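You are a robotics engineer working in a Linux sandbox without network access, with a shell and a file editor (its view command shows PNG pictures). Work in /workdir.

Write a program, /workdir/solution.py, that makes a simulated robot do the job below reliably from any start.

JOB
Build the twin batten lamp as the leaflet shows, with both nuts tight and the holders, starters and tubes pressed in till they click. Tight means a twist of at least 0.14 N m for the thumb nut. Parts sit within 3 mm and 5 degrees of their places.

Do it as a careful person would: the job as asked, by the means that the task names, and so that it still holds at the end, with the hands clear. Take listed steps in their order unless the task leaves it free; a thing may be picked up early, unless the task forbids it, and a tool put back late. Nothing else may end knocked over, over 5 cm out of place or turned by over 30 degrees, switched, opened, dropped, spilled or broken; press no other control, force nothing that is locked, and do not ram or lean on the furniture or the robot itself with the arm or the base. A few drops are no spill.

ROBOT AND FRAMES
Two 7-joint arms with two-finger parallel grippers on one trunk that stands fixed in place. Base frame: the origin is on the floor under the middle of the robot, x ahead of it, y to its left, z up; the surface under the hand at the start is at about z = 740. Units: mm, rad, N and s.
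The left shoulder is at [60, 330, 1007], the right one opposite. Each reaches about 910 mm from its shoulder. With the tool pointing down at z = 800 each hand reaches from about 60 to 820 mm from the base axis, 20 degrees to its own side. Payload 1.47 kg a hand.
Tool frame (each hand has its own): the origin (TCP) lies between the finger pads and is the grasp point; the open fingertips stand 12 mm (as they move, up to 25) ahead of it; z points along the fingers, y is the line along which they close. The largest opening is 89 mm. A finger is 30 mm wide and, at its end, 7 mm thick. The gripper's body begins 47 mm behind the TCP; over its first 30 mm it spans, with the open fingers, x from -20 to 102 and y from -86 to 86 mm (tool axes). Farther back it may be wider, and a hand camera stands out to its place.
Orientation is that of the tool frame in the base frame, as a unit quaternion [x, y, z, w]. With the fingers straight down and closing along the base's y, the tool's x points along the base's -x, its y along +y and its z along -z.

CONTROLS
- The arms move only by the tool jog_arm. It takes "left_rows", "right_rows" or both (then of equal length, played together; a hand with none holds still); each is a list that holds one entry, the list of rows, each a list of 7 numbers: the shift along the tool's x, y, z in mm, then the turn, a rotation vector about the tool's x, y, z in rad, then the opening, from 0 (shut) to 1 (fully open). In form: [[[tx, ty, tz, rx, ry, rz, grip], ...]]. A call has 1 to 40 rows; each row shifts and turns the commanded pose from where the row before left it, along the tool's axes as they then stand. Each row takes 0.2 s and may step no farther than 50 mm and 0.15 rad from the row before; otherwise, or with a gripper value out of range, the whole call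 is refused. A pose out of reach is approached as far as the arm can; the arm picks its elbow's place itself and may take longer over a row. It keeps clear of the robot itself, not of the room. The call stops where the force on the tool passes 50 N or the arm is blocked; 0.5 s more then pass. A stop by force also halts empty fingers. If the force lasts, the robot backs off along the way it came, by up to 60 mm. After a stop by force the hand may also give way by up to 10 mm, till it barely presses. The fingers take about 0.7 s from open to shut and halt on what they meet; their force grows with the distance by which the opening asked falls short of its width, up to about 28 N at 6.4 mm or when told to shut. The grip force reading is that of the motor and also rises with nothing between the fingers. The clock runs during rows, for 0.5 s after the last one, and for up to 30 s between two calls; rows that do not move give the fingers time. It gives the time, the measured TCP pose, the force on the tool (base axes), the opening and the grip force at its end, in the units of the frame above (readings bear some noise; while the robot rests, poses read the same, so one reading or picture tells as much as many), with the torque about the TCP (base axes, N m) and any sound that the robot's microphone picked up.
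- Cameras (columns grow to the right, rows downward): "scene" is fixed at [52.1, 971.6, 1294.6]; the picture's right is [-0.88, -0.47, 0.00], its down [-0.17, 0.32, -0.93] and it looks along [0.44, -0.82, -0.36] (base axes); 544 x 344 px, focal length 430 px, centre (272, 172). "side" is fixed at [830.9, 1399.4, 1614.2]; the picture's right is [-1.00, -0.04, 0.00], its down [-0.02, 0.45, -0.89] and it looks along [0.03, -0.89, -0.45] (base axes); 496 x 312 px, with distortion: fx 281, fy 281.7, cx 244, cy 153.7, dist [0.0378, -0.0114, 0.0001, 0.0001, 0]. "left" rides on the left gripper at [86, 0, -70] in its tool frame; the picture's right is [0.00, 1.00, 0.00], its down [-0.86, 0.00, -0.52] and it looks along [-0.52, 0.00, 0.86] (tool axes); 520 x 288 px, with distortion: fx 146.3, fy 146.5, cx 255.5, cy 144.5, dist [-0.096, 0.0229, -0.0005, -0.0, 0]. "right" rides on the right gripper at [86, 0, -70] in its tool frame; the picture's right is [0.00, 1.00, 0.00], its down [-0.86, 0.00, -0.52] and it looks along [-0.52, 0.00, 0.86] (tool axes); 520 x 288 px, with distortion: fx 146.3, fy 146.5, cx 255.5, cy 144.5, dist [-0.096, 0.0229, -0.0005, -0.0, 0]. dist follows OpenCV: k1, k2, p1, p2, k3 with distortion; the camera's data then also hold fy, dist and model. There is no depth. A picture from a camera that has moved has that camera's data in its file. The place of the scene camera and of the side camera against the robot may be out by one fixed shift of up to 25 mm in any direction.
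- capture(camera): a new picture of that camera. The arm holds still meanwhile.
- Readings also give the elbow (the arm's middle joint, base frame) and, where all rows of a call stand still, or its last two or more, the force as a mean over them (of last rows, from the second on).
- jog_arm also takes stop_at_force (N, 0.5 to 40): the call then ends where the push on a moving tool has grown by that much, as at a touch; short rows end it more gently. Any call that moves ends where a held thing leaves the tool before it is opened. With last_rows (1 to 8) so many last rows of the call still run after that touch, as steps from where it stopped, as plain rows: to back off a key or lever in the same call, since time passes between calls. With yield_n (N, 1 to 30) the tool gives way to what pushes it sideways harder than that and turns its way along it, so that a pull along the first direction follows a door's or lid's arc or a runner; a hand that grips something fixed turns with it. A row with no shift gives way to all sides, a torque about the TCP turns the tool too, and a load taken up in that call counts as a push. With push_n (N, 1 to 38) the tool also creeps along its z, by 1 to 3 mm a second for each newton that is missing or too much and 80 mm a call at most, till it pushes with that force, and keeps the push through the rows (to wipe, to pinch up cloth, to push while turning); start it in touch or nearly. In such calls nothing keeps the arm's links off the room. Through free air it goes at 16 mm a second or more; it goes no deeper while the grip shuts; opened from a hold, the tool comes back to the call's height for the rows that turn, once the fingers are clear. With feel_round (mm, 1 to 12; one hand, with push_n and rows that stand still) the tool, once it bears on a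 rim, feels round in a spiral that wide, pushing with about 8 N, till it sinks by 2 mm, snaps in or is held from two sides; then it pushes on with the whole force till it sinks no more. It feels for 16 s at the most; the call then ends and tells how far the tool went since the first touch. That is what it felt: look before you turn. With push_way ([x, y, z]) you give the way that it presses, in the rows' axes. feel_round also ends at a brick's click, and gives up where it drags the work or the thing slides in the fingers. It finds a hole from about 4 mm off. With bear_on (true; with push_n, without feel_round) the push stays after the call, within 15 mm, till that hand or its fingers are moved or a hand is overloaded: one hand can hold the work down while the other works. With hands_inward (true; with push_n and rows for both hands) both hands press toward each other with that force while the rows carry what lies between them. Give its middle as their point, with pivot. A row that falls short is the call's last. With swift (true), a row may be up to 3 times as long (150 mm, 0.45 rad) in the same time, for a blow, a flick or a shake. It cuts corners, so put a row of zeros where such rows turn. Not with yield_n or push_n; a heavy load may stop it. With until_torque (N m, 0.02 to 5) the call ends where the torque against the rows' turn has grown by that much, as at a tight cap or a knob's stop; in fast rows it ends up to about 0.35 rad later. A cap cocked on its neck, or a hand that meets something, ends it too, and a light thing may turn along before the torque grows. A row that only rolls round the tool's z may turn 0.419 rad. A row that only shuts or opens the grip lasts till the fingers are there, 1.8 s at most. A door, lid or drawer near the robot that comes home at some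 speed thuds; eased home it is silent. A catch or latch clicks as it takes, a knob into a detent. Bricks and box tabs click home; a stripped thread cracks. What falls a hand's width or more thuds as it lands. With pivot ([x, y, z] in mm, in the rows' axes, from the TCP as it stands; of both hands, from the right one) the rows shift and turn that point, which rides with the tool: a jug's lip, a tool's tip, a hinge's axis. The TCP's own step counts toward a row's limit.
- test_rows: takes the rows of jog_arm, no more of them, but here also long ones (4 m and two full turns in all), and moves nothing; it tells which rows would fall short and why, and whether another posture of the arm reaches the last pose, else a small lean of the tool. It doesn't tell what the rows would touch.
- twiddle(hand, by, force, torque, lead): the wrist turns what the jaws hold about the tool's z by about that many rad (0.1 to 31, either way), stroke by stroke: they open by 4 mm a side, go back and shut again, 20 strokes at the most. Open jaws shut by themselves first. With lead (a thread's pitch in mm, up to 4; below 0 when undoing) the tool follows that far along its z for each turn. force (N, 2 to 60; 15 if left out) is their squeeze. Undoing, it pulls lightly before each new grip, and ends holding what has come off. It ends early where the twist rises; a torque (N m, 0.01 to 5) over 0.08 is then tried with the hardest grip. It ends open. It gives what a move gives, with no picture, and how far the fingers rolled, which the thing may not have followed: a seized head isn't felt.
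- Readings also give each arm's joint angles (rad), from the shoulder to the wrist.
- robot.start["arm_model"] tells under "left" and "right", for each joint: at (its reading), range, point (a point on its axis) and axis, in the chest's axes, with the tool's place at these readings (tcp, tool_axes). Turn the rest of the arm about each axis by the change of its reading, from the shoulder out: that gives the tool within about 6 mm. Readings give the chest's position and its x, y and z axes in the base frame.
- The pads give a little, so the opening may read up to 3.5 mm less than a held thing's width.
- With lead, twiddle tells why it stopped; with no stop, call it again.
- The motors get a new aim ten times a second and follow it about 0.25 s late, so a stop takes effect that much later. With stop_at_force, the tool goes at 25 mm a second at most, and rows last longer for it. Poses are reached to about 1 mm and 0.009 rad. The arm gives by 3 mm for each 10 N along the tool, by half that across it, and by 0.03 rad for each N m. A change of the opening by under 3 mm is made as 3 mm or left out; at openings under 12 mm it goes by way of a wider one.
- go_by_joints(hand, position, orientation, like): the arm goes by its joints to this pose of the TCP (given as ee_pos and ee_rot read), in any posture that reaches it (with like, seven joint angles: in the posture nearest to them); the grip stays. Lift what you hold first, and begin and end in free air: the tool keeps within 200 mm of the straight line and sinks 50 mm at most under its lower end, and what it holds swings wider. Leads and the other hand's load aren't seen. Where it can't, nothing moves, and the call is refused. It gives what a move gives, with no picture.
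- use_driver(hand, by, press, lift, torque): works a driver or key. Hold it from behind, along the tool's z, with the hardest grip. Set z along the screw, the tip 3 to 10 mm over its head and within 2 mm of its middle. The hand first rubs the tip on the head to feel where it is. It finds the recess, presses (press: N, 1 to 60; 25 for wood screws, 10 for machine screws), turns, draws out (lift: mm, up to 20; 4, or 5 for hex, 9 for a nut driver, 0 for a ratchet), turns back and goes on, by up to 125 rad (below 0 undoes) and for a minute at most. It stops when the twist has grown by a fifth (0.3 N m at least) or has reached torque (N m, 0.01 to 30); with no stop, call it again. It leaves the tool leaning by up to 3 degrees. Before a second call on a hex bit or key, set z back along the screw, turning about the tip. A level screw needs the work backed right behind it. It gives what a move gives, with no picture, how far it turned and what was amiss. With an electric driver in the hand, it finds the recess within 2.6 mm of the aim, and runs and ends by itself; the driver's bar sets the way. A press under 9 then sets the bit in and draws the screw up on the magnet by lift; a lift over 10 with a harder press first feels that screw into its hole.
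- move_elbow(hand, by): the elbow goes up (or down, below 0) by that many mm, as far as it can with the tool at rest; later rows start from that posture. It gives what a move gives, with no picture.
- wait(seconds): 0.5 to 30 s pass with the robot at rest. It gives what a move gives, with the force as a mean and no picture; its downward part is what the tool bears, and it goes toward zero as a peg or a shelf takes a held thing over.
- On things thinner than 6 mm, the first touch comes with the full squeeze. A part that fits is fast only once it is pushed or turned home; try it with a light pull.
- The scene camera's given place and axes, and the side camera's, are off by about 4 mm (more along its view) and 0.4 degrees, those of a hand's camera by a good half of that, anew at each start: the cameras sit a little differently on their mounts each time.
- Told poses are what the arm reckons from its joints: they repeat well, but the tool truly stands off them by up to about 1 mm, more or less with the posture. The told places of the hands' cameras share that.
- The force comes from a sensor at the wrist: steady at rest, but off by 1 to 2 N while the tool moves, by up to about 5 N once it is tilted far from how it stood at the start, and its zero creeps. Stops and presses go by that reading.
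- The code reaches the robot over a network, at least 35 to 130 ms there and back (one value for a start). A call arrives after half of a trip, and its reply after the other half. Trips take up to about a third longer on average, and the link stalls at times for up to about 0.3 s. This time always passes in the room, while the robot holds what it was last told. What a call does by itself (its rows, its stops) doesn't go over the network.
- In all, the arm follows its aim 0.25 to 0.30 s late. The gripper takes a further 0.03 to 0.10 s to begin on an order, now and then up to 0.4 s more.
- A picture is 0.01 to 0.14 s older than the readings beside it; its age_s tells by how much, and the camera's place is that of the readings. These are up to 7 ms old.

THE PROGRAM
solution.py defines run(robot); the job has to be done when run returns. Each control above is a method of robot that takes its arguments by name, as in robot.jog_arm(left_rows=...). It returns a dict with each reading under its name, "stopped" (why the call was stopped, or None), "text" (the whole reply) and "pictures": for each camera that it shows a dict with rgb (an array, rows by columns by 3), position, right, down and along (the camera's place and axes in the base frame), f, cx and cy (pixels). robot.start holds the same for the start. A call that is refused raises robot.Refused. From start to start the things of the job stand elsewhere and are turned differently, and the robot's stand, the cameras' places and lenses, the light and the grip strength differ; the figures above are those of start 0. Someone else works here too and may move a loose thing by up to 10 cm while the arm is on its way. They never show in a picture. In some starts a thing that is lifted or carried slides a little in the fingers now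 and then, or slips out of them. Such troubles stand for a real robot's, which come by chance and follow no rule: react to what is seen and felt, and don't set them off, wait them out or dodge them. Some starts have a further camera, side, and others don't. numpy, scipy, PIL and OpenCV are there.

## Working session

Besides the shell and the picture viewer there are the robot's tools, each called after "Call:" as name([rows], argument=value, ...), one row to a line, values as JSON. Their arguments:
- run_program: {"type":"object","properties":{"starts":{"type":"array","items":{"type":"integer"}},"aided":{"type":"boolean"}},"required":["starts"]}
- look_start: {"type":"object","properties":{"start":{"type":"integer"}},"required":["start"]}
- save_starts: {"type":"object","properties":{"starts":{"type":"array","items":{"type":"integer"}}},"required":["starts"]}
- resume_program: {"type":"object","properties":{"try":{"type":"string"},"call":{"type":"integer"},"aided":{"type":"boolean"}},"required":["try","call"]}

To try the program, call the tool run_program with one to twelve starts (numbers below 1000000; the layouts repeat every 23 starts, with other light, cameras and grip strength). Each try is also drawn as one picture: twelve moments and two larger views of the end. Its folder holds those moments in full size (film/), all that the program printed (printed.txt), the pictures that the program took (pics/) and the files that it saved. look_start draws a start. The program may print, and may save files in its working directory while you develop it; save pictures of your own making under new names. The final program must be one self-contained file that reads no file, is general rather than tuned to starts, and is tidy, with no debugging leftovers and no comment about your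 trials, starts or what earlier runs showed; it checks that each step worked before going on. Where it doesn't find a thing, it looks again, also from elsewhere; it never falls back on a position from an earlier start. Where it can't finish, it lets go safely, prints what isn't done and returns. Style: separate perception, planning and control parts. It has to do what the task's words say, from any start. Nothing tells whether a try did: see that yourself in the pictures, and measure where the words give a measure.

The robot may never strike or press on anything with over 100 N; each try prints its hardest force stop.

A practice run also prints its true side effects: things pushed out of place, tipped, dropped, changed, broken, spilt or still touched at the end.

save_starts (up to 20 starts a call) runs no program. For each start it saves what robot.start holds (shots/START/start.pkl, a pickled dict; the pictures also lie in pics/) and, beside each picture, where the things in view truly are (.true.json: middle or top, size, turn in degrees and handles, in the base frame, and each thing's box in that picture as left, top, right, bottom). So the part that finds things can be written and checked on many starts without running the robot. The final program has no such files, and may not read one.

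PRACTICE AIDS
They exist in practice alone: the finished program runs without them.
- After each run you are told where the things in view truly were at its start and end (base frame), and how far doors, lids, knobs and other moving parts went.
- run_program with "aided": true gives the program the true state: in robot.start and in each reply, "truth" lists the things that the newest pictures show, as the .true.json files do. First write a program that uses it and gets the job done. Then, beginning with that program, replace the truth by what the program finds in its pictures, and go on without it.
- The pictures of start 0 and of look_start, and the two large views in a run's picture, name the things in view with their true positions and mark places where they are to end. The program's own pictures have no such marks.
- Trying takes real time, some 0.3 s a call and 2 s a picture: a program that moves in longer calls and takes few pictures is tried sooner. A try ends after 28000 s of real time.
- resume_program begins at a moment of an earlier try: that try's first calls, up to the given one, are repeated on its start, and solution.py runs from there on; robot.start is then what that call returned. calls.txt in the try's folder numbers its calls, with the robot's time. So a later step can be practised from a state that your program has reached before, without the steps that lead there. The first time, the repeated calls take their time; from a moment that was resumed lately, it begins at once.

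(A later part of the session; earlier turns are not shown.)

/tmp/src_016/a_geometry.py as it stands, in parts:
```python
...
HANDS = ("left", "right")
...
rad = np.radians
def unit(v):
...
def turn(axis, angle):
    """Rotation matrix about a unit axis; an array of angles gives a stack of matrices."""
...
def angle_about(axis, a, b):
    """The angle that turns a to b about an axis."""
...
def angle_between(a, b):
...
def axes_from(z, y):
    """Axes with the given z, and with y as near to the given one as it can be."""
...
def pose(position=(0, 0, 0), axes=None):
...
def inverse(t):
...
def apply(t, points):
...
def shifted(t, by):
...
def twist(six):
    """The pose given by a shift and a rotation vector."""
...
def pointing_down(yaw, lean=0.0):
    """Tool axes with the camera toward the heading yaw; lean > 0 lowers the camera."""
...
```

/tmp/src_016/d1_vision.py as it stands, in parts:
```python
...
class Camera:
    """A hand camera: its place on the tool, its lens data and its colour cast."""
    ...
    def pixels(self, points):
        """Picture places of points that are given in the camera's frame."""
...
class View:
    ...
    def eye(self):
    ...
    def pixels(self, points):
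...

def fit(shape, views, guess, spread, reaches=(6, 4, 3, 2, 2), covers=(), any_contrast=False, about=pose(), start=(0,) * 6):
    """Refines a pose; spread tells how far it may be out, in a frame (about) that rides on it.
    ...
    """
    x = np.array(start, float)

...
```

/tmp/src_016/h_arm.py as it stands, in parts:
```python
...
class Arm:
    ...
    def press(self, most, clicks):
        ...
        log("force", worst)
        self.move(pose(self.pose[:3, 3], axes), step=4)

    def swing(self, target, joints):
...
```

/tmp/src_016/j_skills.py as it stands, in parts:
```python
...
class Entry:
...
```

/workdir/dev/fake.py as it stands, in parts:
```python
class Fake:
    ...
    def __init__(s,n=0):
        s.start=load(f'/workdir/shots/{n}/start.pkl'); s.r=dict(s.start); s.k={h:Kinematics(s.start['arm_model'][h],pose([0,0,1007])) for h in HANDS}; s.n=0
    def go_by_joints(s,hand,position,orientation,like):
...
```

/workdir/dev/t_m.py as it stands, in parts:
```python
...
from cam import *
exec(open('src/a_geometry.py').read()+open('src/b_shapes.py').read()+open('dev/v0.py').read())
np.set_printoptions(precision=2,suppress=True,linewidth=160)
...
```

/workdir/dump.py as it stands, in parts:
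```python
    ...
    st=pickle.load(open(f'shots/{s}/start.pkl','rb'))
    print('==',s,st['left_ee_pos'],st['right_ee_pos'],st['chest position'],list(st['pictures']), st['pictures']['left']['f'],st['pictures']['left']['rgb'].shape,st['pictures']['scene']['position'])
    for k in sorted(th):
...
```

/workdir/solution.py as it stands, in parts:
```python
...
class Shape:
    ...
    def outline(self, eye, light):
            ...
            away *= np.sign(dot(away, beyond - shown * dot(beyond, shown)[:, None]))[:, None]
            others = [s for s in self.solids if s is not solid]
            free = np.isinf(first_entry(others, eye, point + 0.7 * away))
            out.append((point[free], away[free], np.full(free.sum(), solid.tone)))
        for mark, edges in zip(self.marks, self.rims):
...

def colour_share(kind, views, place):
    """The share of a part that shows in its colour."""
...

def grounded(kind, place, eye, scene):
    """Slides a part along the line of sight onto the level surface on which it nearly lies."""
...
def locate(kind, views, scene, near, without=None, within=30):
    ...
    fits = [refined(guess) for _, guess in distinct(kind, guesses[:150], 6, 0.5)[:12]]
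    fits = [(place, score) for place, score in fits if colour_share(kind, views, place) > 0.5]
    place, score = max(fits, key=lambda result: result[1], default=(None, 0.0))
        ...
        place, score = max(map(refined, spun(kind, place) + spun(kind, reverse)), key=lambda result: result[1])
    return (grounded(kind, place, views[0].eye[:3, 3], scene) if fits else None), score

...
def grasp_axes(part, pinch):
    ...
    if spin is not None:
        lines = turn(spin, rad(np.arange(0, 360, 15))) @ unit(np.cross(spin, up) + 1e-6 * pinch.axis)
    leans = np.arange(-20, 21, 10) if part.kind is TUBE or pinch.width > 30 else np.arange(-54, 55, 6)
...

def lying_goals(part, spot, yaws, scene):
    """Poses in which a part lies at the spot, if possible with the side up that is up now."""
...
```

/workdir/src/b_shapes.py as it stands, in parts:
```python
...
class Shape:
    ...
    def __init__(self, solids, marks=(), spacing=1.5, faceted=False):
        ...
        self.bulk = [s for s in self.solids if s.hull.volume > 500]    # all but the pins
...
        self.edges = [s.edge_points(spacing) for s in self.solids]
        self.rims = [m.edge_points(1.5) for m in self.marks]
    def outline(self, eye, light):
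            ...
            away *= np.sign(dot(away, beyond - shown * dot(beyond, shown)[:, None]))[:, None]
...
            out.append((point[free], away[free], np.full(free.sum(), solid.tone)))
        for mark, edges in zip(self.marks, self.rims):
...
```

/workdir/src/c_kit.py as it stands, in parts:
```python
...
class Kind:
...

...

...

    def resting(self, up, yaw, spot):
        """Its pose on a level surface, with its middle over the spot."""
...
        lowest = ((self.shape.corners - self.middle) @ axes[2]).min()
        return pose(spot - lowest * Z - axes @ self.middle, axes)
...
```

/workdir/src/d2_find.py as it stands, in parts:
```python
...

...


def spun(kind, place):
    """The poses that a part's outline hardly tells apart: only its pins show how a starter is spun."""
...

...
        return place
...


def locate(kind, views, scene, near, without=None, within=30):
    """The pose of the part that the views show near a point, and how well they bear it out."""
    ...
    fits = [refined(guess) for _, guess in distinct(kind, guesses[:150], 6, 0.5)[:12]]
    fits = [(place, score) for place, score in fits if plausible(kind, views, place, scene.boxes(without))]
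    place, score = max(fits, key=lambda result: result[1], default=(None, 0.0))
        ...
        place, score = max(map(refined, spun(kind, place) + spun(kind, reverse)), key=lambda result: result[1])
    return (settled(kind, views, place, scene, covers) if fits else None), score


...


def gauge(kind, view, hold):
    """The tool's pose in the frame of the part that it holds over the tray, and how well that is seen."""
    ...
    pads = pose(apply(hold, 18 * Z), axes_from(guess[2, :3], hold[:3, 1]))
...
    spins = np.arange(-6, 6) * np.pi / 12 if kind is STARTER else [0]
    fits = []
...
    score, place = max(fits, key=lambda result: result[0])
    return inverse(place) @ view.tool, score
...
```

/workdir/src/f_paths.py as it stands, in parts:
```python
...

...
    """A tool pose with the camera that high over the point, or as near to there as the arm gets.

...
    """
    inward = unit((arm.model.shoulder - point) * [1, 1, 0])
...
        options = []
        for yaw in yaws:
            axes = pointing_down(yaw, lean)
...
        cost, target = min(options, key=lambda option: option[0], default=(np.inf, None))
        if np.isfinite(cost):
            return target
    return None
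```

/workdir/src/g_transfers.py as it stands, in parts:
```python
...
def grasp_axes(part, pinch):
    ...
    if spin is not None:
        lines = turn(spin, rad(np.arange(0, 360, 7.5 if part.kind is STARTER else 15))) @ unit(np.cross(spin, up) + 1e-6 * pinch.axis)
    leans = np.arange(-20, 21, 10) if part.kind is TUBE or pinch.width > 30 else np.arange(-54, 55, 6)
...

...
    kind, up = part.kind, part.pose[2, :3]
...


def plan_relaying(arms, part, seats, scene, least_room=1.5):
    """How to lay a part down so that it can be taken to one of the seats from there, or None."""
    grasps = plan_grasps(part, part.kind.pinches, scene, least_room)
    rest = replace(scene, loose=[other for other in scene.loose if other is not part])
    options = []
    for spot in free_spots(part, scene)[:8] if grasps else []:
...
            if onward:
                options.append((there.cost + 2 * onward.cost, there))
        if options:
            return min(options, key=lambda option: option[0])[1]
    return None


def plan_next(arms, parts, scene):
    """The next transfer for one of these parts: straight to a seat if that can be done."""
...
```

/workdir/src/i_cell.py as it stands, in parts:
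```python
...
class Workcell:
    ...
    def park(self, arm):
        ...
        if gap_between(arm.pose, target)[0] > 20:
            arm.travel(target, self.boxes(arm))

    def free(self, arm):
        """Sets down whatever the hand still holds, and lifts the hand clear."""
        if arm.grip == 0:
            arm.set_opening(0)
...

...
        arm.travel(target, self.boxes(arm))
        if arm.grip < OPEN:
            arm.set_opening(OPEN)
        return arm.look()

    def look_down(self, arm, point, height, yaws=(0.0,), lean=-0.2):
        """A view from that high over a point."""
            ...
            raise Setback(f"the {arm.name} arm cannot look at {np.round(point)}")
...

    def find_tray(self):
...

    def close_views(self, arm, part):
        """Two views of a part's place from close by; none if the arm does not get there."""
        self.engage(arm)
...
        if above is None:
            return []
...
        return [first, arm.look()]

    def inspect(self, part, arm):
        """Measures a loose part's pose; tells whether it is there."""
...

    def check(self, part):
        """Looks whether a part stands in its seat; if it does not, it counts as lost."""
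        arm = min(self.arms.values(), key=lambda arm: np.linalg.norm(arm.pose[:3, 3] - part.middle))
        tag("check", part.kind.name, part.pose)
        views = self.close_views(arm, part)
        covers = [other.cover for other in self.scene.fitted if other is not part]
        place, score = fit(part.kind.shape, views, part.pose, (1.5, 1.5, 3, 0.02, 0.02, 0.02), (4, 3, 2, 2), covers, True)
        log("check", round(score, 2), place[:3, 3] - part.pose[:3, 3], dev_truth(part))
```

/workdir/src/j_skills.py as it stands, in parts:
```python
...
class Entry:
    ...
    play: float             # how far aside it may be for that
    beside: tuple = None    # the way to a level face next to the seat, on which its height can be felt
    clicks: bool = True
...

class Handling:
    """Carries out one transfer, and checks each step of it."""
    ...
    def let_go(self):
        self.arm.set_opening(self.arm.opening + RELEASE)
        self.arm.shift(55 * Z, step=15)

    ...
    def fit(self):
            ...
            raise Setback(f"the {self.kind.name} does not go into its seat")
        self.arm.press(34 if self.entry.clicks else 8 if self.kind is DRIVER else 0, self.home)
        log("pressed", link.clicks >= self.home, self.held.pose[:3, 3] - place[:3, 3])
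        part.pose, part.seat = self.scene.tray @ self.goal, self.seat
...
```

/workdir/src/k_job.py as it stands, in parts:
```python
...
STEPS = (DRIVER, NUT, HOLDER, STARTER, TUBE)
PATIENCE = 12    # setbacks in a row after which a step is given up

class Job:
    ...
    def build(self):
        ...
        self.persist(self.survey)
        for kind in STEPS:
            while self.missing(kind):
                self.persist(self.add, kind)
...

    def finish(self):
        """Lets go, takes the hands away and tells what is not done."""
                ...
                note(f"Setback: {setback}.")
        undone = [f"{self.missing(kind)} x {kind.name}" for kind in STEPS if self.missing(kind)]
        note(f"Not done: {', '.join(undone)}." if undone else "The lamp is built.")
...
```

View /tmp/a.png

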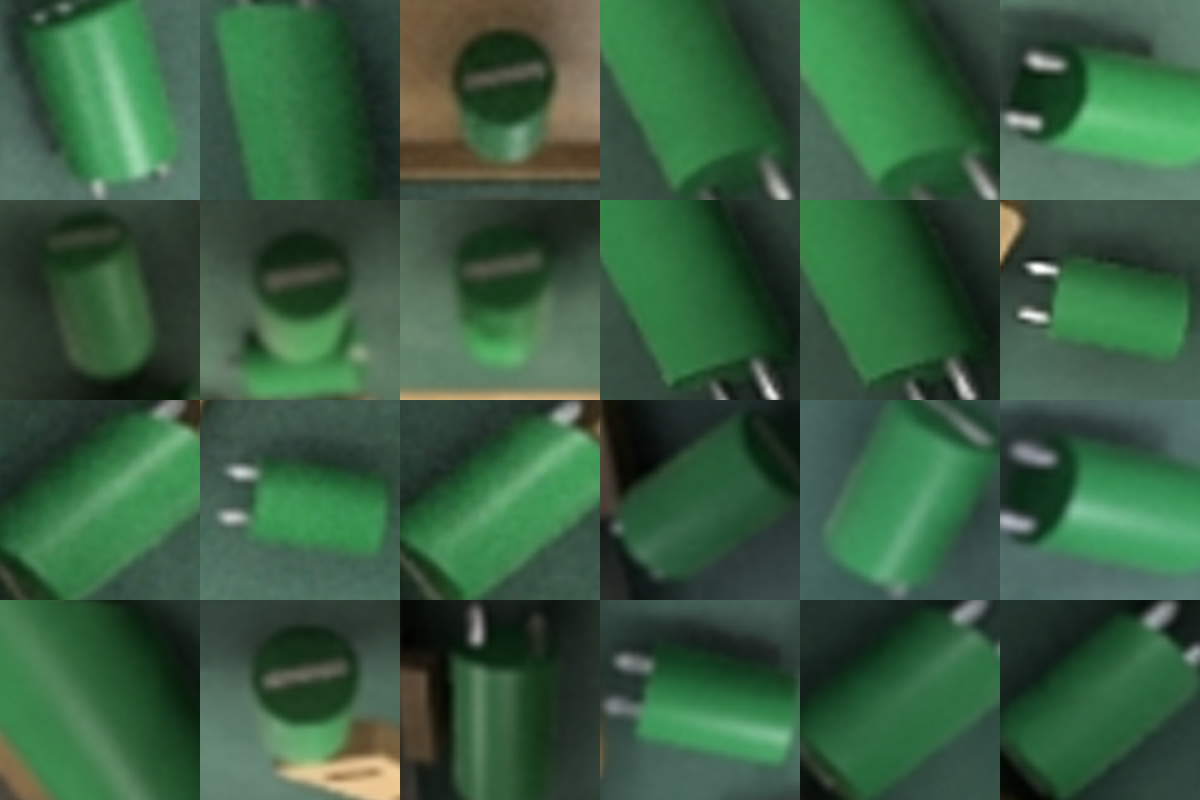

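```bash
cd /workdir && cp -r src /tmp/src_016 && python3 - <<'E'
exec(open('dev/ed.py').read())
# pins show against the body
sub('src/b_shapes.py','''            others = [s for s in self.solids if s is not solid]
            free = np.isinf(first_entry(others, eye, point + 0.7 * away))
''','''            behind = first_entry([s for s in self.solids if s is not solid], eye, point + 0.7 * away)
            free = np.isinf(behind) if solid in self.bulk else behind > 1    # pins show against the body
''')
sub('src/b_shapes.py','''        self.edges = [s''','''        self.core = np.vstack([(s.corners + s.corners.mean(axis=0)) / 2 for s in self.bulk])
        self.edges = [s''')
sub('src/c_kit.py','''    def resting(self, up, yaw, spot):
        """Its pose on a level surface, with its middle over the spot."""
        axes = turn(Z, yaw) @ axes_from(up, Z if abs(up[2]) < 0.9 else Y).T
''','''    def sides(self, up, spins=(0, 90, 180, 270)):
        """The ways that can point up when it lies; those of a round part count from the given up."""
        if self.spin is None:
            return turn(Z, rad(spins)) @ self.ups[0]
        return turn(self.spin, angle_about(self.spin, self.ups[0], up) + rad(spins)) @ self.ups[0]

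    def level_frame(self, up):
        """A frame in its middle with z up and y along its length."""
        return pose(self.middle, axes_from(up, Z if abs(up[2]) < 0.9 else Y))

    def resting(self, up, yaw, spot):
        """Its pose on a level surface, with its middle over the spot."""
        axes = turn(Z, yaw) @ self.level_frame(up)[:3, :3].T
''')
cut('src/d2_find.py','def colour_share','def spun','''def plausible(kind, views, place, boxes):
    """Whether a part in that pose shows in its colour and does not lie within other things."""
    points = apply(place, kind.shape.core)
    shares = np.concatenate([sample(np.float32(view.likeness(kind.colour)), view.pixels(points)[None])[0, view.shows(points)]
                             for view in views])
    sunk = np.min([box.distance(points) for box in boxes], axis=0) < -1
    return shares.sum() > 0.5 * len(shares) and sunk.mean() < 0.2


''')
cut('src/d2_find.py','def grounded','def locate','''def settled(kind, views, place, scene, covers):
    """Makes a part rest on the level surface on which it is seen to lie nearly."""
    up, ground = place[2, :3], scene.ground(apply(place, kind.shape.corners))
    side = max([*kind.sides(up), *kind.ups], key=lambda side: side @ up)
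    if np.ptp(ground) > 0 or angle_between(side, up) > 0.15:
        return place
    level = kind.level_frame(side)
    place = place @ pose(kind.middle) @ twist(np.r_[0, 0, 0, np.cross(side, up)]) @ pose(-kind.middle)
    place, _ = fit(kind.shape, views, place, (3, 3, 3, 1e-4, 0.2 if kind is STARTER else 1e-4, 0.1), (3, 2, 2),
                   covers, about=level)
    gap = np.min(apply(place, kind.shape.corners)[:, 2] - ground)
    sight = apply(place, kind.middle) - np.mean([view.eye[:3, 3] for view in views], axis=0)
    return shifted(place, -0.8 * gap * sight / sight[2]) if abs(gap) < 4.5 else place


''')
sub('src/d2_find.py','if colour_share(kind, views, place) > 0.5]','if plausible(kind, views, place, scene.boxes(without))]')
sub('src/d2_find.py','(grounded(kind, place, views[0].eye[:3, 3], scene) if fits','(settled(kind, views, place, scene, covers) if fits')
cut('src/d2_find.py','    spread = (2, 0.5, 0.6','    score, place = max(fits','''    spread = (2, 0.5, 0.6, 0.012, 0.025, 1.0 if kind is STARTER else 0.04)
    spins = np.arange(-6, 6) * np.pi / 12 if kind is STARTER else [0]
    fits = []
    for slide, tilt, spin in itertools.product((0, -5, 5), TILTS, spins):
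        moved = pads @ pose(slide * X, turn(Y, tilt)) @ inverse(pads) @ pose(axes=turn(Z, spin))
        place, score = fit(kind.shape, [view], guess @ moved, spread, (3, 3, 2, 2), any_contrast=True,
                           about=pose(axes=turn(Z, -spin)) @ pads)
        fits.append((score - PS * abs(slide) - PT * abs(tilt), place))
''')
sub('src/d2_find.py','def gauge(','TILTS, PS, PT = (0, -0.1, 0.1, -0.22, 0.22), 0.01, 0.4\n\n\ndef gauge(')
cut('src/f_paths.py','def plan_look',None,'''def plan_look(arm, point, height, boxes, yaws, lean=-0.2, sweep=0.0):
    """A tool pose with the camera that high over the point, or as near to there as the arm gets.

    The fingers have room there to open and shut, and to move by sweep to either side.
    """
    inward = unit((arm.model.shoulder - point) * [1, 1, 0])
    sideways = np.array([pose(by * Y) for by in np.linspace(-sweep, sweep, 5)])
    fingers = patch((-15, 15), (-55, 55), (tip_ahead(18), tip_ahead(18)))[::2]
    for back, up in ((0, 0), (0, 15), (30, 15), (0, 35), (30, 35), (60, 35), (100, 40), (150, 50), (220, 60)):
        options = []
        for yaw in yaws:
            axes = pointing_down(yaw, lean)
            target = pose(point + (height + up) * Z + back * inward - axes @ arm.camera.mount[:3, 3], axes)
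            if (clearance(target @ sideways, *hand_balls(OPEN), boxes).min() > 25
                    and clearance(target @ sideways, fingers, 0.0, boxes).min() > 7):
                options.append((best_posture(arm.model, target @ sideways[0], boxes, arm.joints)[1], target))
        cost, target = min(options, key=lambda option: option[0], default=(np.inf, None))
        if np.isfinite(cost):
            return target
    return None
''')
sub('src/g_transfers.py','rad(np.arange(0, 360, 15))) @ unit(np.cross','rad(np.arange(0, 360, 7.5 if part.kind is STARTER else 15))) @ unit(np.cross')
cut('src/g_transfers.py','def lying_goals','def plan_next','''def lying_sides(part):
    """The sides that can be up when a part is laid down: about the same as now, unless it stands."""
    kind, up = part.kind, part.pose[2, :3]
    sides = kind.sides(up, (0, -15, 15, -30, 30)) if kind is STARTER else np.unique(kind.sides(up), axis=0)
    return [side for side in sides if side @ up > 0.7] or sides


def plan_relaying(arms, part, seats, scene, least_room=1.5):
    """How to lay a part down so that it can be taken to one of the seats from there, or None."""
    grasps = plan_grasps(part, part.kind.pinches, scene, least_room)
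    rest = replace(scene, loose=[other for other in scene.loose if other is not part])
    options = []
    for spot in free_spots(part, scene)[:8] if grasps else []:
        for side, yaw in itertools.product(lying_sides(part), rad(np.arange(0, 360, 45))):
            lying = Part(part.kind, part.kind.resting(side, yaw, spot))
            there = plan_transfer(arms, part, grasps, [(None, inverse(scene.tray) @ lying.pose)], scene)
            onward = there and plan_fitting(arms, lying, seats, rest)
            if onward:
                options.append((there.cost + 2 * onward.cost, there))
        if options:
            return min(options, key=lambda option: option[0])[1]
    return None


''')
cut('src/i_cell.py','    def close_views','    def inspect','''    def close_views(self, arm, part):
        """Two views of a part's place from close by; none if the arm does not get there."""
        self.engage(arm)
        height = 190 if part.kind in (TUBE, DRIVER) else 140 + max(self.scene.board[2, 3] - 4 - part.middle[2], 0)
        yaws, sweep = rad(np.arange(-180, 180, 60)), 25
        if part.kind is STARTER and not part.seat:    # its ends show how it is spun
            yaws, sweep = angle_about(Z, X, part.pose[:3, 2]) + rad([-115, -90, -65, 65, 90, 115]), 85
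        above = plan_look(arm, part.middle, height, self.boxes(arm), yaws, sweep=sweep)
        if above is None:
            return []
        first = self.look_from(arm, above @ pose(-sweep * Y))
        arm.move(above @ pose(sweep * Y))
        return [first, arm.look()]

''')
sub('src/i_cell.py','''        arm.travel(target, self.boxes(arm))
        if arm.grip < OPEN:
            arm.set_opening(OPEN)
        return arm.look()
''','''        return self.look_from(arm, target)
''')
sub('src/i_cell.py','''    def look_down(''','''    def look_from(self, arm, target):
        arm.travel(target, self.boxes(arm))
        if arm.grip < OPEN:
            arm.set_opening(OPEN)
        return arm.look()

    def look_down(''')
E
cat > dev/t_g2.py <<'E'
exec(open('/workdir/dev/pre.py').read())
K={k.name:k for k in (DRIVER,NUT,HOLDER,STARTER,TUBE)}; out={}
for a in sys.argv[3:]: exec(a)
for d in sorted(glob.glob('/workdir/runs/'+sys.argv[1]+'_*')):
    cams={}
    for h in HANDS:
        c,T=load(f'{d}/cal_{h}.pkl'); cams[h]=Camera.__new__(Camera); cams[h].__dict__.update(c)
    for f in sorted(glob.glob(d+'/cap_*.pkl')):
        p=load(f); t=p['tag']
        if not isinstance(t,tuple) or t[0]!='hover' or not any(a in t[1] for a in sys.argv[2].split(',')): continue
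        k=K[t[1]]; v=mkview(p,cams); h,sc=gauge(k,v,t[2]); T=v.tool@inverse(h)
        x=min([x for x in p['truth'] if x['name']==k.name],key=lambda x:np.linalg.norm(np.array(x['centre'])-apply(T,k.middle)))
        out.setdefault(k.name,[]).append((x['tilt'],round(np.degrees(angle_between(T[:3,2],Z))),round(100*sc)))
for k,v in out.items(): print(k,' '.join('%d:%d(%d)'%x for x in sorted(v)))
E
export OMP_NUM_THREADS=1; time (python3 dev/t_g2.py 016 nut,holder,driver & python3 dev/t_g2.py 016 starter; wait)
```

```text
lamp driver 0:0(82) 0:0(83) 0:0(86) 0:1(77) 0:1(78) 1:0(91) 1:1(77) 1:1(80) 1:1(81) 1:1(90) 1:2(80) 1:2(84)
thumb nut 0:1(95) 1:0(81) 1:0(90) 1:1(90) 1:1(93) 1:1(95) 1:2(86) 2:0(92) 2:0(92) 2:1(78) 2:1(87) 2:1(93) 2:1(94) 2:2(85) 2:2(85) 2:2(86) 3:1(67) 3:2(83) 3:4(80) 3:5(78) 3:5(83) 3:5(90) 5:5(79) 5:6(77) 6:6(83) 7:6(84) 11:12(83) 14:13(87)
tube holder 0:0(78) 0:0(81) 0:0(83) 0:1(71) 0:1(72) 0:1(73) 0:1(73) 0:1(74) 0:1(77) 0:1(80) 0:1(83) 0:1(83) 0:1(84) 0:1(86) 0:2(69) 1:0(65) 1:0(69) 1:0(69) 1:0(74) 1:0(76) 1:0(77) 1:0(82) 1:0(84) 1:0(85) 1:1(68) 1:1(71) 1:1(74) 1:1(75) 1:1(75) 1:1(76) 1:1(77) 1:1(78) 1:1(79) 1:1(80) 1:1(80) 1:1(80) 1:1(81) 1:1(81) 1:1(82) 1:1(83) 1:1(83) 1:1(84) 1:1(88) 1:2(68) 1:2(68) 1:2(69) 1:2(70) 1:2(73) 1:2(74) 1:2(78) 1:2(80) 1:2(84) 2:0(78) 2:1(66) 2:1(78) 2:1(84) 2:3(64) 3:3(81) 3:4(78) 3:5(76) 5:6(66)
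starter 0:0(87) 0:0(90) 1:0(71) 1:0(79) 1:0(83) 1:1(61) 1:1(72) 1:1(78) 1:1(78) 1:1(83) 1:1(85) 1:1(85) 1:1(85) 1:1(85) 1:1(86) 1:1(87) 2:0(81) 2:0(87) 2:1(70) 2:1(79) 2:1(82) 2:2(86) 2:2(88) 2:2(90) 2:3(78) 3:2(78) 3:2(79) 3:3(85) 3:4(75) 3:4(79) 4:3(76) 4:4(76) 4:5(88) 5:5(77) 5:5(86) 5:8(82)
real	1m39.029s
user	2m0.510s
sys	0m0.875s
```

```bash
cd /workdir && python3 - <<'E'
import glob,re,numpy as np
num=lambda s:[float(x) for x in re.findall(r'-?\d+\.?\d*',s)]
R={}
for d in sorted(glob.glob('runs/016_*')):
    tw=False
    for l in open(d+'/log.txt'):
        w=l.split(None,3)
        if len(w)<4: continue
        if w[2]=='==': k=w[3][:9]; tw=False
        if w[2]=='twiddle': tw=True
        if w[2]=='check': R.setdefault(k[:7]+'T'*tw,[]).append(num(w[3])[:4])
        if w[2]=='pre': R.setdefault('pre '+k[:7],[]).append(num(w[3])[:4])
        if w[2]=='tray' and not d.endswith('t2'): R.setdefault('tray',[]).append(num(w[3])[:4])
        if 'seen with' in l: R.setdefault('seen '+w[2]+w[3][:3],[]).append(num(w[3])[-1:])
np.set_printoptions(precision=2,suppress=True,linewidth=200)
for k,v in R.items():
    v=np.array(v); print(k,len(v),v.min(0),np.median(v,0),v.max(0),np.sort(v[:,0])[:12] if 'seen' in k else '')
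E
grep -h twiddle runs/016_start4/log.txt | cut -c1-200; grep twid runs/016_start4/spy.txt | head -2 | cut -c1-500
```

```text
seen lighttub 52 [0.78] [0.85] [0.95] [0.78 0.78 0.78 0.79 0.79 0.81 0.81 0.81 0.82 0.82 0.82 0.83]
seen lampdri 24 [0.76] [0.8] [0.86] [0.76 0.77 0.77 0.77 0.77 0.78 0.78 0.79 0.79 0.79 0.79 0.8 ]
seen thumbnut 54 [0.65] [0.77] [0.86] [0.65 0.66 0.68 0.68 0.69 0.7  0.7  0.7  0.71 0.71 0.71 0.72]
seen starternea 120 [0.] [0.81] [0.91] [0.   0.33 0.46 0.66 0.68 0.71 0.71 0.71 0.72 0.73 0.73 0.74]
seen tubehol 145 [0.] [0.9] [0.97] [0.   0.52 0.57 0.57 0.58 0.58 0.59 0.59 0.75 0.77 0.79 0.8 ]
pre lamp dr 12 [ 0.78 -0.34 -0.4  -0.05] [ 0.82 -0.11  0.14  0.04] [0.89 0.44 0.73 0.16] 
tray 150 [ 0.87 -1.29 -1.98 -0.72] [ 0.96 -0.04  0.09  0.01] [0.99 1.74 1.34 1.15] 
lamp dr 12 [ 0.71 -0.09 -1.01 -0.04] [ 0.8   0.76 -0.56  0.81] [0.84 1.35 0.5  1.68] 
pre thumb n 26 [ 0.6  -2.76 -2.   -0.05] [ 0.78  0.04 -0.09  0.  ] [0.87 1.64 2.1  0.05] 
thumb n 24 [ 0.77 -0.48 -0.84  4.55] [ 0.82 -0.16 -0.03  5.39] [0.87 0.45 1.03 6.96] 
thumb nT 24 [ 0.79 -1.21 -0.86 -0.52] [ 0.85 -0.36  0.02  0.96] [0.89 0.78 0.67 3.18] 
pre tube ho 79 [ 0.05 -2.38 -1.85 -0.21] [ 0.75  0.05  0.03 -0.04] [0.96 2.04 1.62 0.07] 
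tube ho 47 [ 0.47 -1.22 -1.03 -1.5 ] [ 0.63 -0.03  0.19 -0.42] [0.74 1.19 2.21 0.68] 
pre starter 54 [ 0.45 -1.27 -2.23 -0.15] [ 0.59 -0.36  0.03 -0.02] [0.83 0.7  3.09 0.08] 
starter 25 [ 0.53 -0.61 -1.12 -0.02] [0.61 0.18 0.36 1.28] [0.75 1.59 1.24 3.37] 
pre light t 20 [ 0.77 -0.73 -1.9  -0.05] [ 0.88 -0.03 -0.18  0.01] [0.93 1.09 0.84 0.08] 
light t 20 [ 0.42 -0.07 -1.25 -2.22] [ 0.73  0.52  0.2  -0.41] [0.89 1.39 1.46 4.62] 
336 t564 twiddle 18.85 None [-0.25 -0.84 -4.01] [ 0.02  0.8   0.7   1.5  -0.57  1.06 -2.82]
337 t623 twiddle 15.708 None [-0.75 -0.44 -5.71] [ 0.02  0.79  0.7   1.51 -0.58  1.04 -2.82]
338 t655 twiddle 3.578 the twist at the wrist rose to the torque asked for [-0.25 -0.04 -6.51] [ 0.35  0.68  0.24  1.52 -0.2   0.96 -0.47]
339 t666 twiddle 0.017 the twist at the wrist rose to the torque asked for [-0.25 -0.14 -6.51] [ 0.35  0.68  0.24  1.52 -0.2   0.96 -0.49]
384 t794 twiddle 19.024 None [-0.59 -0.42 -2.53] [ 0.79  0.59 -0.45  1.72  0.31  0.91  3.01]
385 t870 twiddle 18.169 the twist at the wrist rose to the torque asked for [-0.49 -0.32 -5.53] [ 0.64  0.56 -0.27  1.73  0.2   0.87  2.19]
386 t881 twiddle 0.017 the twist at the wrist rose to the torque asked for [-0.49 -0.32 -5.53] [ 0.64  0.56 -0.27  1.74  0.21  0.87  2.21]
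336 twid l 564.2 rt720 [595.4, 14.0, 823.2] F [-0.1, 0.5, 0.1] w 32.7 {'by': 31, 'force': 15, 'torque': 0.22, 'lead': 0.8} ['fingers rolled: 18.85', 'strokes: 7']
337 twid l 623.8 rt803 [594.9, 14.4, 821.5] F [-0.7, 0.3, 0.0] w 33.6 {'by': 31, 'force': 15, 'torque': 0.22, 'lead': 0.8} ['fingers rolled: 15.708', 'strokes: 6']
```

```bash
cd /workdir && python3 - <<'E'
exec(open('dev/ed.py').read())
sub('src/d2_find.py','TILTS, PS, PT = (0, -0.1, 0.1, -0.22, 0.22), 0.01, 0.4\n\n\n','')
sub('src/d2_find.py','TILTS, spins','(0, -0.1, 0.1, -0.22, 0.22), spins')
sub('src/d2_find.py','PS * abs(slide) - PT * abs(tilt)','0.01 * abs(slide) - 0.4 * abs(tilt)')
sub('src/d1_vision.py',', about=pose(), start=(0,) * 6):',', about=pose()):')
sub('src/d1_vision.py','x = np.array(start, float)','x = np.zeros(6)')
sub('src/h_arm.py','''        self.move(pose(self.pose[:3, 3], axes), step=4)
''','''        relief = 1 - min(TOUCH / max(self.force[2], 1), 1)
        self.move(pose(self.aim[:3, 3] + relief * (self.pose - self.aim)[:3, 3], axes), step=4)
''')
sub('src/j_skills.py','self.arm.shift(55 * Z, step=15)','self.arm.shift(75 * Z, step=15)')
sub('src/j_skills.py','''        self.arm.press(34 if self.entry.clicks else 8 if self.kind is DRIVER else 0, self.home)
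''','''        self.arm.press(self.entry.push, self.home)
''')
cut('src/j_skills.py','    beside: tuple','class Handling','''    push: float             # N with which the hand then presses it home
    beside: tuple = None    # the way to a level face next to the seat, on which its height can be felt


ENTRIES = {DRIVER: Entry(STUD_TOP, -6, 4, 0.7, 8),
           NUT: Entry(STUD_TOP - FLANGE_TOP, 2, 6.5, 0.5, 0, (12.5, 0, 0)),
           HOLDER: Entry(9, -2, 7.9, 1.0, 34, (0, 13, 0)),
           STARTER: Entry(8, -2, 4.5, 0.7, 30, (0, 7, 0)),
           TUBE: Entry(17, -6, 9, 1.2, 34)}


''')
cut('src/i_cell.py','    def check(self',None,'''    def check(self, part):
        """Looks whether a part stands in its seat; if neither hand sees it there, it counts as lost."""
        covers = [other.cover for other in self.scene.fitted if other is not part]
        for arm in sorted(self.arms.values(), key=lambda arm: np.linalg.norm(arm.pose[:3, 3] - part.middle)):
            tag("check", part.kind.name, part.pose)
            views = self.close_views(arm, part)
            score = seated_score(part, views, covers) if views else 0.0
            log("check", round(score, 2), dev_truth(part))
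            if score > 0.36:
                return
        self.scene.fitted.remove(part)
        raise Setback(f"the {part.kind.name} is not in its seat")
''')
open('src/d2_find.py','a').write('''

def seated_score(part, views, covers):
    """How well the views bear out that a part stands in its seat."""
    return fit(part.kind.shape, views, part.pose, (1.5, 1.5, 3, 0.02, 0.02, 0.02), (4, 3, 2, 2), covers, True)[1]
''')
cut('src/k_job.py','        for kind in STEPS:\n            while','    def finish','''        while self.undone():
            self.persist(self.advance)

    def undone(self):
        """For each step that is not complete, in their order, how many parts it lacks."""
        fitted = self.cell.scene.fitted if self.cell.scene else []
        lacking = {kind: len(kind.seats) - sum(part.kind is kind and part.checked for part in fitted) for kind in STEPS}
        return {kind: count for kind, count in lacking.items() if count}

    def advance(self):
        """Brings the next part into its seat, and makes it fast there."""
        kind, fitted = next(iter(self.undone())), self.cell.scene.fitted
        for _ in range(5):
            part = next((part for part in fitted if part.kind is kind and not part.checked), None)
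            if part:
                self.secure(part)
                return self.count_clicks()
            Handling(self.cell, self.next_transfer(kind)).carry_out()
        raise Setback(f"no {kind.name} comes to lie as needed")

    def next_transfer(self, kind):
        """Chooses a part, looks at it afresh and plans for it as it then lies."""
        scene, arms = self.cell.scene, list(self.cell.arms.values())
        parts = [part for part in scene.loose if part.kind is kind]
        if not parts:
            raise Setback(f"no {kind.name} is to be seen")
        while choice := parts and plan_next(arms, parts, scene):
            tag("inspect")
            if not self.cell.inspect(choice.part, choice.arm):
                raise Setback(f"the {kind.name} is not where it was")
            if transfer := plan_next(arms, [choice.part], scene):
                return transfer
            parts.remove(choice.part)
        raise Setback(f"the fingers can get at no {kind.name}")

    def secure(self, part):
        self.cell.check(part)
        if not part.fast:
            (tighten if part.kind is NUT else press_home)(self.cell, part)
            self.cell.check(part)
        if not part.fast:
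            raise Setback(f"the {part.kind.name} is not fast")
        part.checked = True
        note(f"Fitted: {part.kind.name}.")

    def count_clicks(self):
        """Has all clipped parts gone over again if a catch was heard to let go."""
        link, clipped = self.cell.link, [part for part in self.cell.scene.fitted if part.kind in CLIPPED]
        if all(part.checked for part in clipped) and link.clicks < len(clipped):
            log("RECOUNT", link.clicks, len(clipped))
            link.clicks = len(clipped)
            for part in clipped:
                part.fast = part.checked = False

''')
sub('src/k_job.py','PATIENCE = 12','CLIPPED = (HOLDER, STARTER, TUBE)\nPATIENCE = 12')
sub('src/k_job.py','[f"{self.missing(kind)} x {kind.name}" for kind in STEPS if self.missing(kind)]','[f"{count} x {kind.name}" for kind, count in self.undone().items()]')
E
sh dev/x.sh; python3 dev/lint.py; grep -E "check" runs/016_start14/log.txt | tail -4; python3 dev/caps.py "016s14:364,511 016s12:971,905" 2 0 2; python3 -c "
import cv2; im=cv2.imread('/tmp/a.png'); cv2.imwrite('/tmp/a.png',cv2.resize(im,None,fx=.7,fy=.7,interpolation=cv2.INTER_AREA))"
```

```text
unused [] []
396 t853 check 0.67 [0.17 0.7  1.03] ([595.0, 122.0, 781.0], -89.0, 0)
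454 t948 check 0.61 [-0.2   0.36  0.63] ([595.0, -102.0, 781.0], 90.0, 0)
482 t988 check 0.51 [-0.    0.22 -1.  ] ([549.0, 10.0, 795.0], -90.0, 3)
513 t1030 check 0.85 [ 0.49 -0.77 -0.89] ([642.0, 10.0, 795.0], -90.0, 20)
```

View /tmp/a.png

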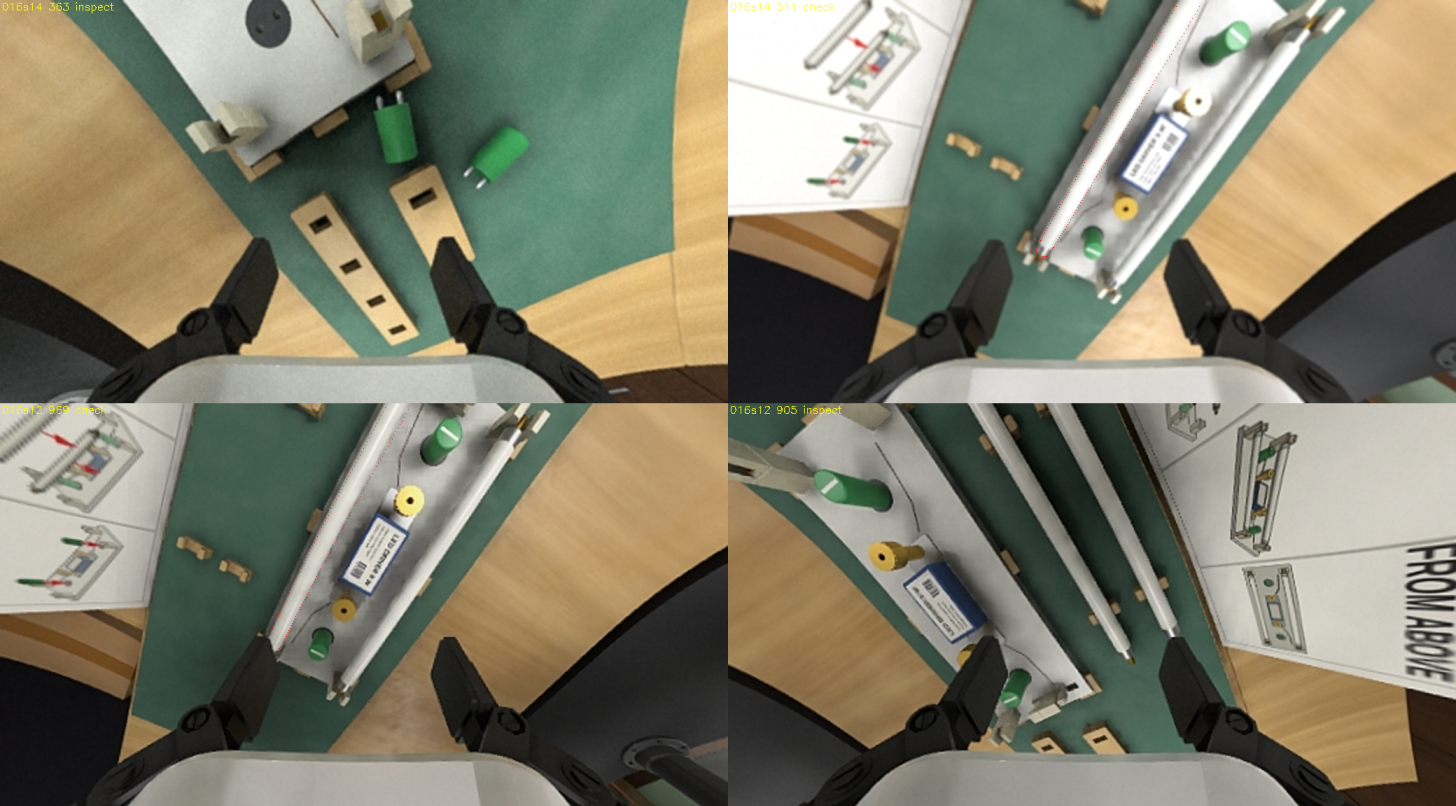

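```bash
cd /workdir && python3 - <<'E'
import pickle
T={tuple(round(x) for x in pickle.load(open(f'shots/{n}/start.pkl','rb'))['left_ee_pos']):n for n in range(23)}
print(len(T))
open('dev/drop.py','w').write('''
# ---- practice harness: lets parts go in mid-carry ----
STARTS=%r
def start_no(robot): return STARTS[min(STARTS,key=lambda p:np.linalg.norm(np.subtract(p,robot.start['left_ee_pos'])))]
DROP=dict(p=0.0,now=None,last=None); RNG=np.random.default_rng()
real_carry,real_swing=Handling.carry,Arm.swing
def carry(self,place,by):
    DROP['now']=(self,shifted(place@self.hold,by)) if RNG.random()<(DROP['p'](self) if callable(DROP['p']) else DROP['p']) else None
    try: real_carry(self,place,by)
    finally: DROP['now']=None
def swing(self,target,joints):
    if DROP['now'] and np.allclose(DROP['now'][1],target):
        h=DROP['now'][0]; DROP['now']=None; q=self.joints+min(RNG.uniform(.45,1.1),1)*(joints-self.joints)
        real_swing(self,self.model.forward(q),q); DROP['last']=h.held
        self.set_opening(self.opening+14); self.set_opening(0); log('DROP',h.kind.name,apply(inverse(h.scene.tray),h.held.middle).round())
        raise Setback('dropped')
    real_swing(self,target,joints)
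Handling.carry,Arm.swing=carry,swing
'''%T)
open('dev/e_drop.py','w').write('''
def real_run(robot):
    D,N,H,S,T=STEPS; n=start_no(robot)
    stage,seq={13:(0,[D,D,D,H,H,H,N,T]),15:(0,[D,D,D,H,H,N,N,T]),16:(0,[D,D,D,H,H,H,S,T]),17:(1,[N,N,N,H,H,H,H]),18:(1,[N,N,N,H,H,H,H]),
      19:(2,[H,H,H,H,H,S,S]),20:(3,[S,S,S,T,T,T]),21:(3,[T,T,T,S,S,S])}.get(n,(4,[T]*5))
    job=Job(robot); cell=job.cell; tag('cal'); job.persist(cell.calibrate); dev_cal(cell); job.persist(job.survey)
    while next(iter(job.undone())) is not STEPS[stage]: job.persist(job.advance)
    DROP['p']=lambda h: 1.0 if h.seat else 0.2
    for kind in seq:
        DROP['last']=None
        try:
            for _ in range(3): Handling(cell,job.next_transfer(kind)).carry_out()
        except Setback as e: log('setback',e)
        if not DROP['last']: continue
        try:
            job.recover(); sc=cell.scene; tag('over'); cell.look_down(cell.arms['left'],apply(sc.board,(110,0,0)),300)
            tr=[t for t in SPY.truth if t['name']==kind.name and not any(np.linalg.norm(p.middle-t['centre'])<5 for p in sc.fitted)]
            t=min(tr,key=lambda t:np.linalg.norm(np.array(t['centre'])-DROP['last'].middle)); c=np.array(t['centre'])
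            log('LANDED',apply(inverse(sc.tray),c).round(),t['yaw'],t['tilt'],'found',round(min([999]+[np.linalg.norm(p.middle-c) for p in sc.loose if p.kind is kind])))
            p=Part(kind,kind.resting(kind.ups[0],rad(t['yaw']+90),c)); p.pose=shifted(p.pose,c-p.middle)
            tag('dropped',kind.name,p.pose); cell.close_views(cell.arm_near(c),p); P=lambda l:[(p.kind.name,p.pose,p.seat) for p in l]
            pickle.dump(dict(tray=sc.tray,board=sc.board,loose=P(sc.loose),fitted=P(sc.fitted),failed=[],truth=t,read={k:v for k,v in SPY.last.items() if k!='pictures'}),open(f'drop_{SPY.n}.pkl','wb'))
        except (Setback,ValueError) as e: log('setback2',e)
''')
E
sh dev/x.sh dev/drop.py dev/e_drop.py; python3 dev/lint.py; cat dev/t_loc.py | head -30
cat > /tmp/t.py <<'E'
exec(open('/workdir/dev/st.py').read())
for spec,k in (('016s4:639',STARTER),('016s5:396',STARTER)):
    arms,sc,s=state(spec)
    for p in sc.loose:
        if p.kind is k:
            t0=time.time(); t=plan_next(arms,[p],sc); print(spec,t and (t.seat,t.cost),time.time()-t0)
            L=plan_look(arms[1],p.middle,140,sc.boxes(),angle_about(Z,X,p.pose[:3,2])+rad([-115,-90,-65,65,90,115]),sweep=85); print((L@arms[1].camera.mount)[:3,3]-p.middle)
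V,tray=dataset('/workdir/runs/016_start4'); I=[v for v in V if v.tag=='inspect']; sc=mkscene(tray['left'])
for i,k in ((0,DRIVER),(2,NUT),(8,HOLDER),(-6,STARTER),(-2,TUBE)):
    vs=I[i:][:2]; t=min([t for t in vs[0].truth if t['name']==k.name],key=lambda t:np.linalg.norm(t['centre']-vs[0].eye[:3,3]))
    T,s=locate(k,vs,sc,np.array(t['centre'])); print(k.name,s,apply(T,k.middle)-t['centre'],T[2,:3])
E
OMP_NUM_THREADS=1 python3 /tmp/t.py
```

```text
23
unused [] []
exec(open('/workdir/dev/pre.py').read())
K={k.name:k for k in (DRIVER,NUT,HOLDER,STARTER,TUBE)}
want=sys.argv[1]; ims=[]
for d in sys.argv[2:] or sorted(glob.glob('/workdir/data/*')):
    V,tray=dataset(d if '/' in d else '/workdir/data/'+d)
    for h in HANDS:
        c=[v for v in V if v.tag=='cal' and v.h==h]; top=apply(tray[h],patch((-50,50),(-140,140),(0,0))[::7])
        w=np.median(np.vstack([sample(v.rgb,v.pixels(top)[None])[0,v.shows(top)] for v in c]),axis=0); c[0].camera.white=w/w.mean()
    C=[v for v in V if v.tag[0]=='close' and want in v.tag[1]]
    for a,b in zip(C[::2],C[1::2]):
        k=K[a.tag[1]]; t=min([t for t in a.truth if t['name']==k.name],key=lambda t:np.linalg.norm(np.subtract(t['centre'],a.tag[2]))); c=np.array(t['centre']); t0=time.time()
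        R=locate(k,[a,b],mkscene(tray[a.h]),c+[3,-3,0],within=15)
        if not R: print(d,'none'); continue
        s,T=R[0]; alt=[s2 for s2,T2 in R if angle_between(T[:3,2],T2[:3,2])>.4 or (k is HOLDER and abs(T[:3,0]@T2[:3,0])<.8)]
        print(len(ims),d[14:],'s %.2f alt %.2f'%(s,max(alt+[0])),'err',(apply(T,k.middle)-c).round(1),'tilt %.0f/%d'%(np.degrees(np.arccos(T[2,2])),t['tilt']),'roll %.0f'%np.degrees(np.arcsin(T[2,0])),'%.1fs'%(time.time()-t0))
        im=draw(a,[(k.shape,T)],k=2 if k is DRIVER else 3,box=150 if k is DRIVER else 95); cv2.putText(im,str(len(ims)),(2,14),0,.5,(255,255,0),1); ims.append(im)
save('/tmp/a.png',grid(ims,5 if k is DRIVER else 9))
016s4:639 (None, np.float64(0.5756900232738055)) 29.08829665184021
[  0.   0. 140.]
016s5:396 ((0, 112.0, 0), np.float64(6.824108783482881)) 0.8824372291564941
[  0.   0. 140.]
016s5:396 (None, np.float64(0.5610042911976156)) 30.64619278907776
[  0.   0. 140.]
lamp driver 0.8024277607835554 [-0.334  1.015 -0.233] [0.402 0.    0.916]
thumb nut 0.7282822057984994 [0.497 0.94  1.396] [-0.238  0.955  0.177]
tube holder 0.9504163086183661 [-0.064 -0.007  0.411] [ 0.  1. -0.]
starter 0.806234040681688 [ 0.588 -0.096  1.019] [-0.048  0.999 -0.   ]
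light tube 0.8283457812979366 [-0.197  0.276 -2.331] [ 0.051 -0.     0.999]
```

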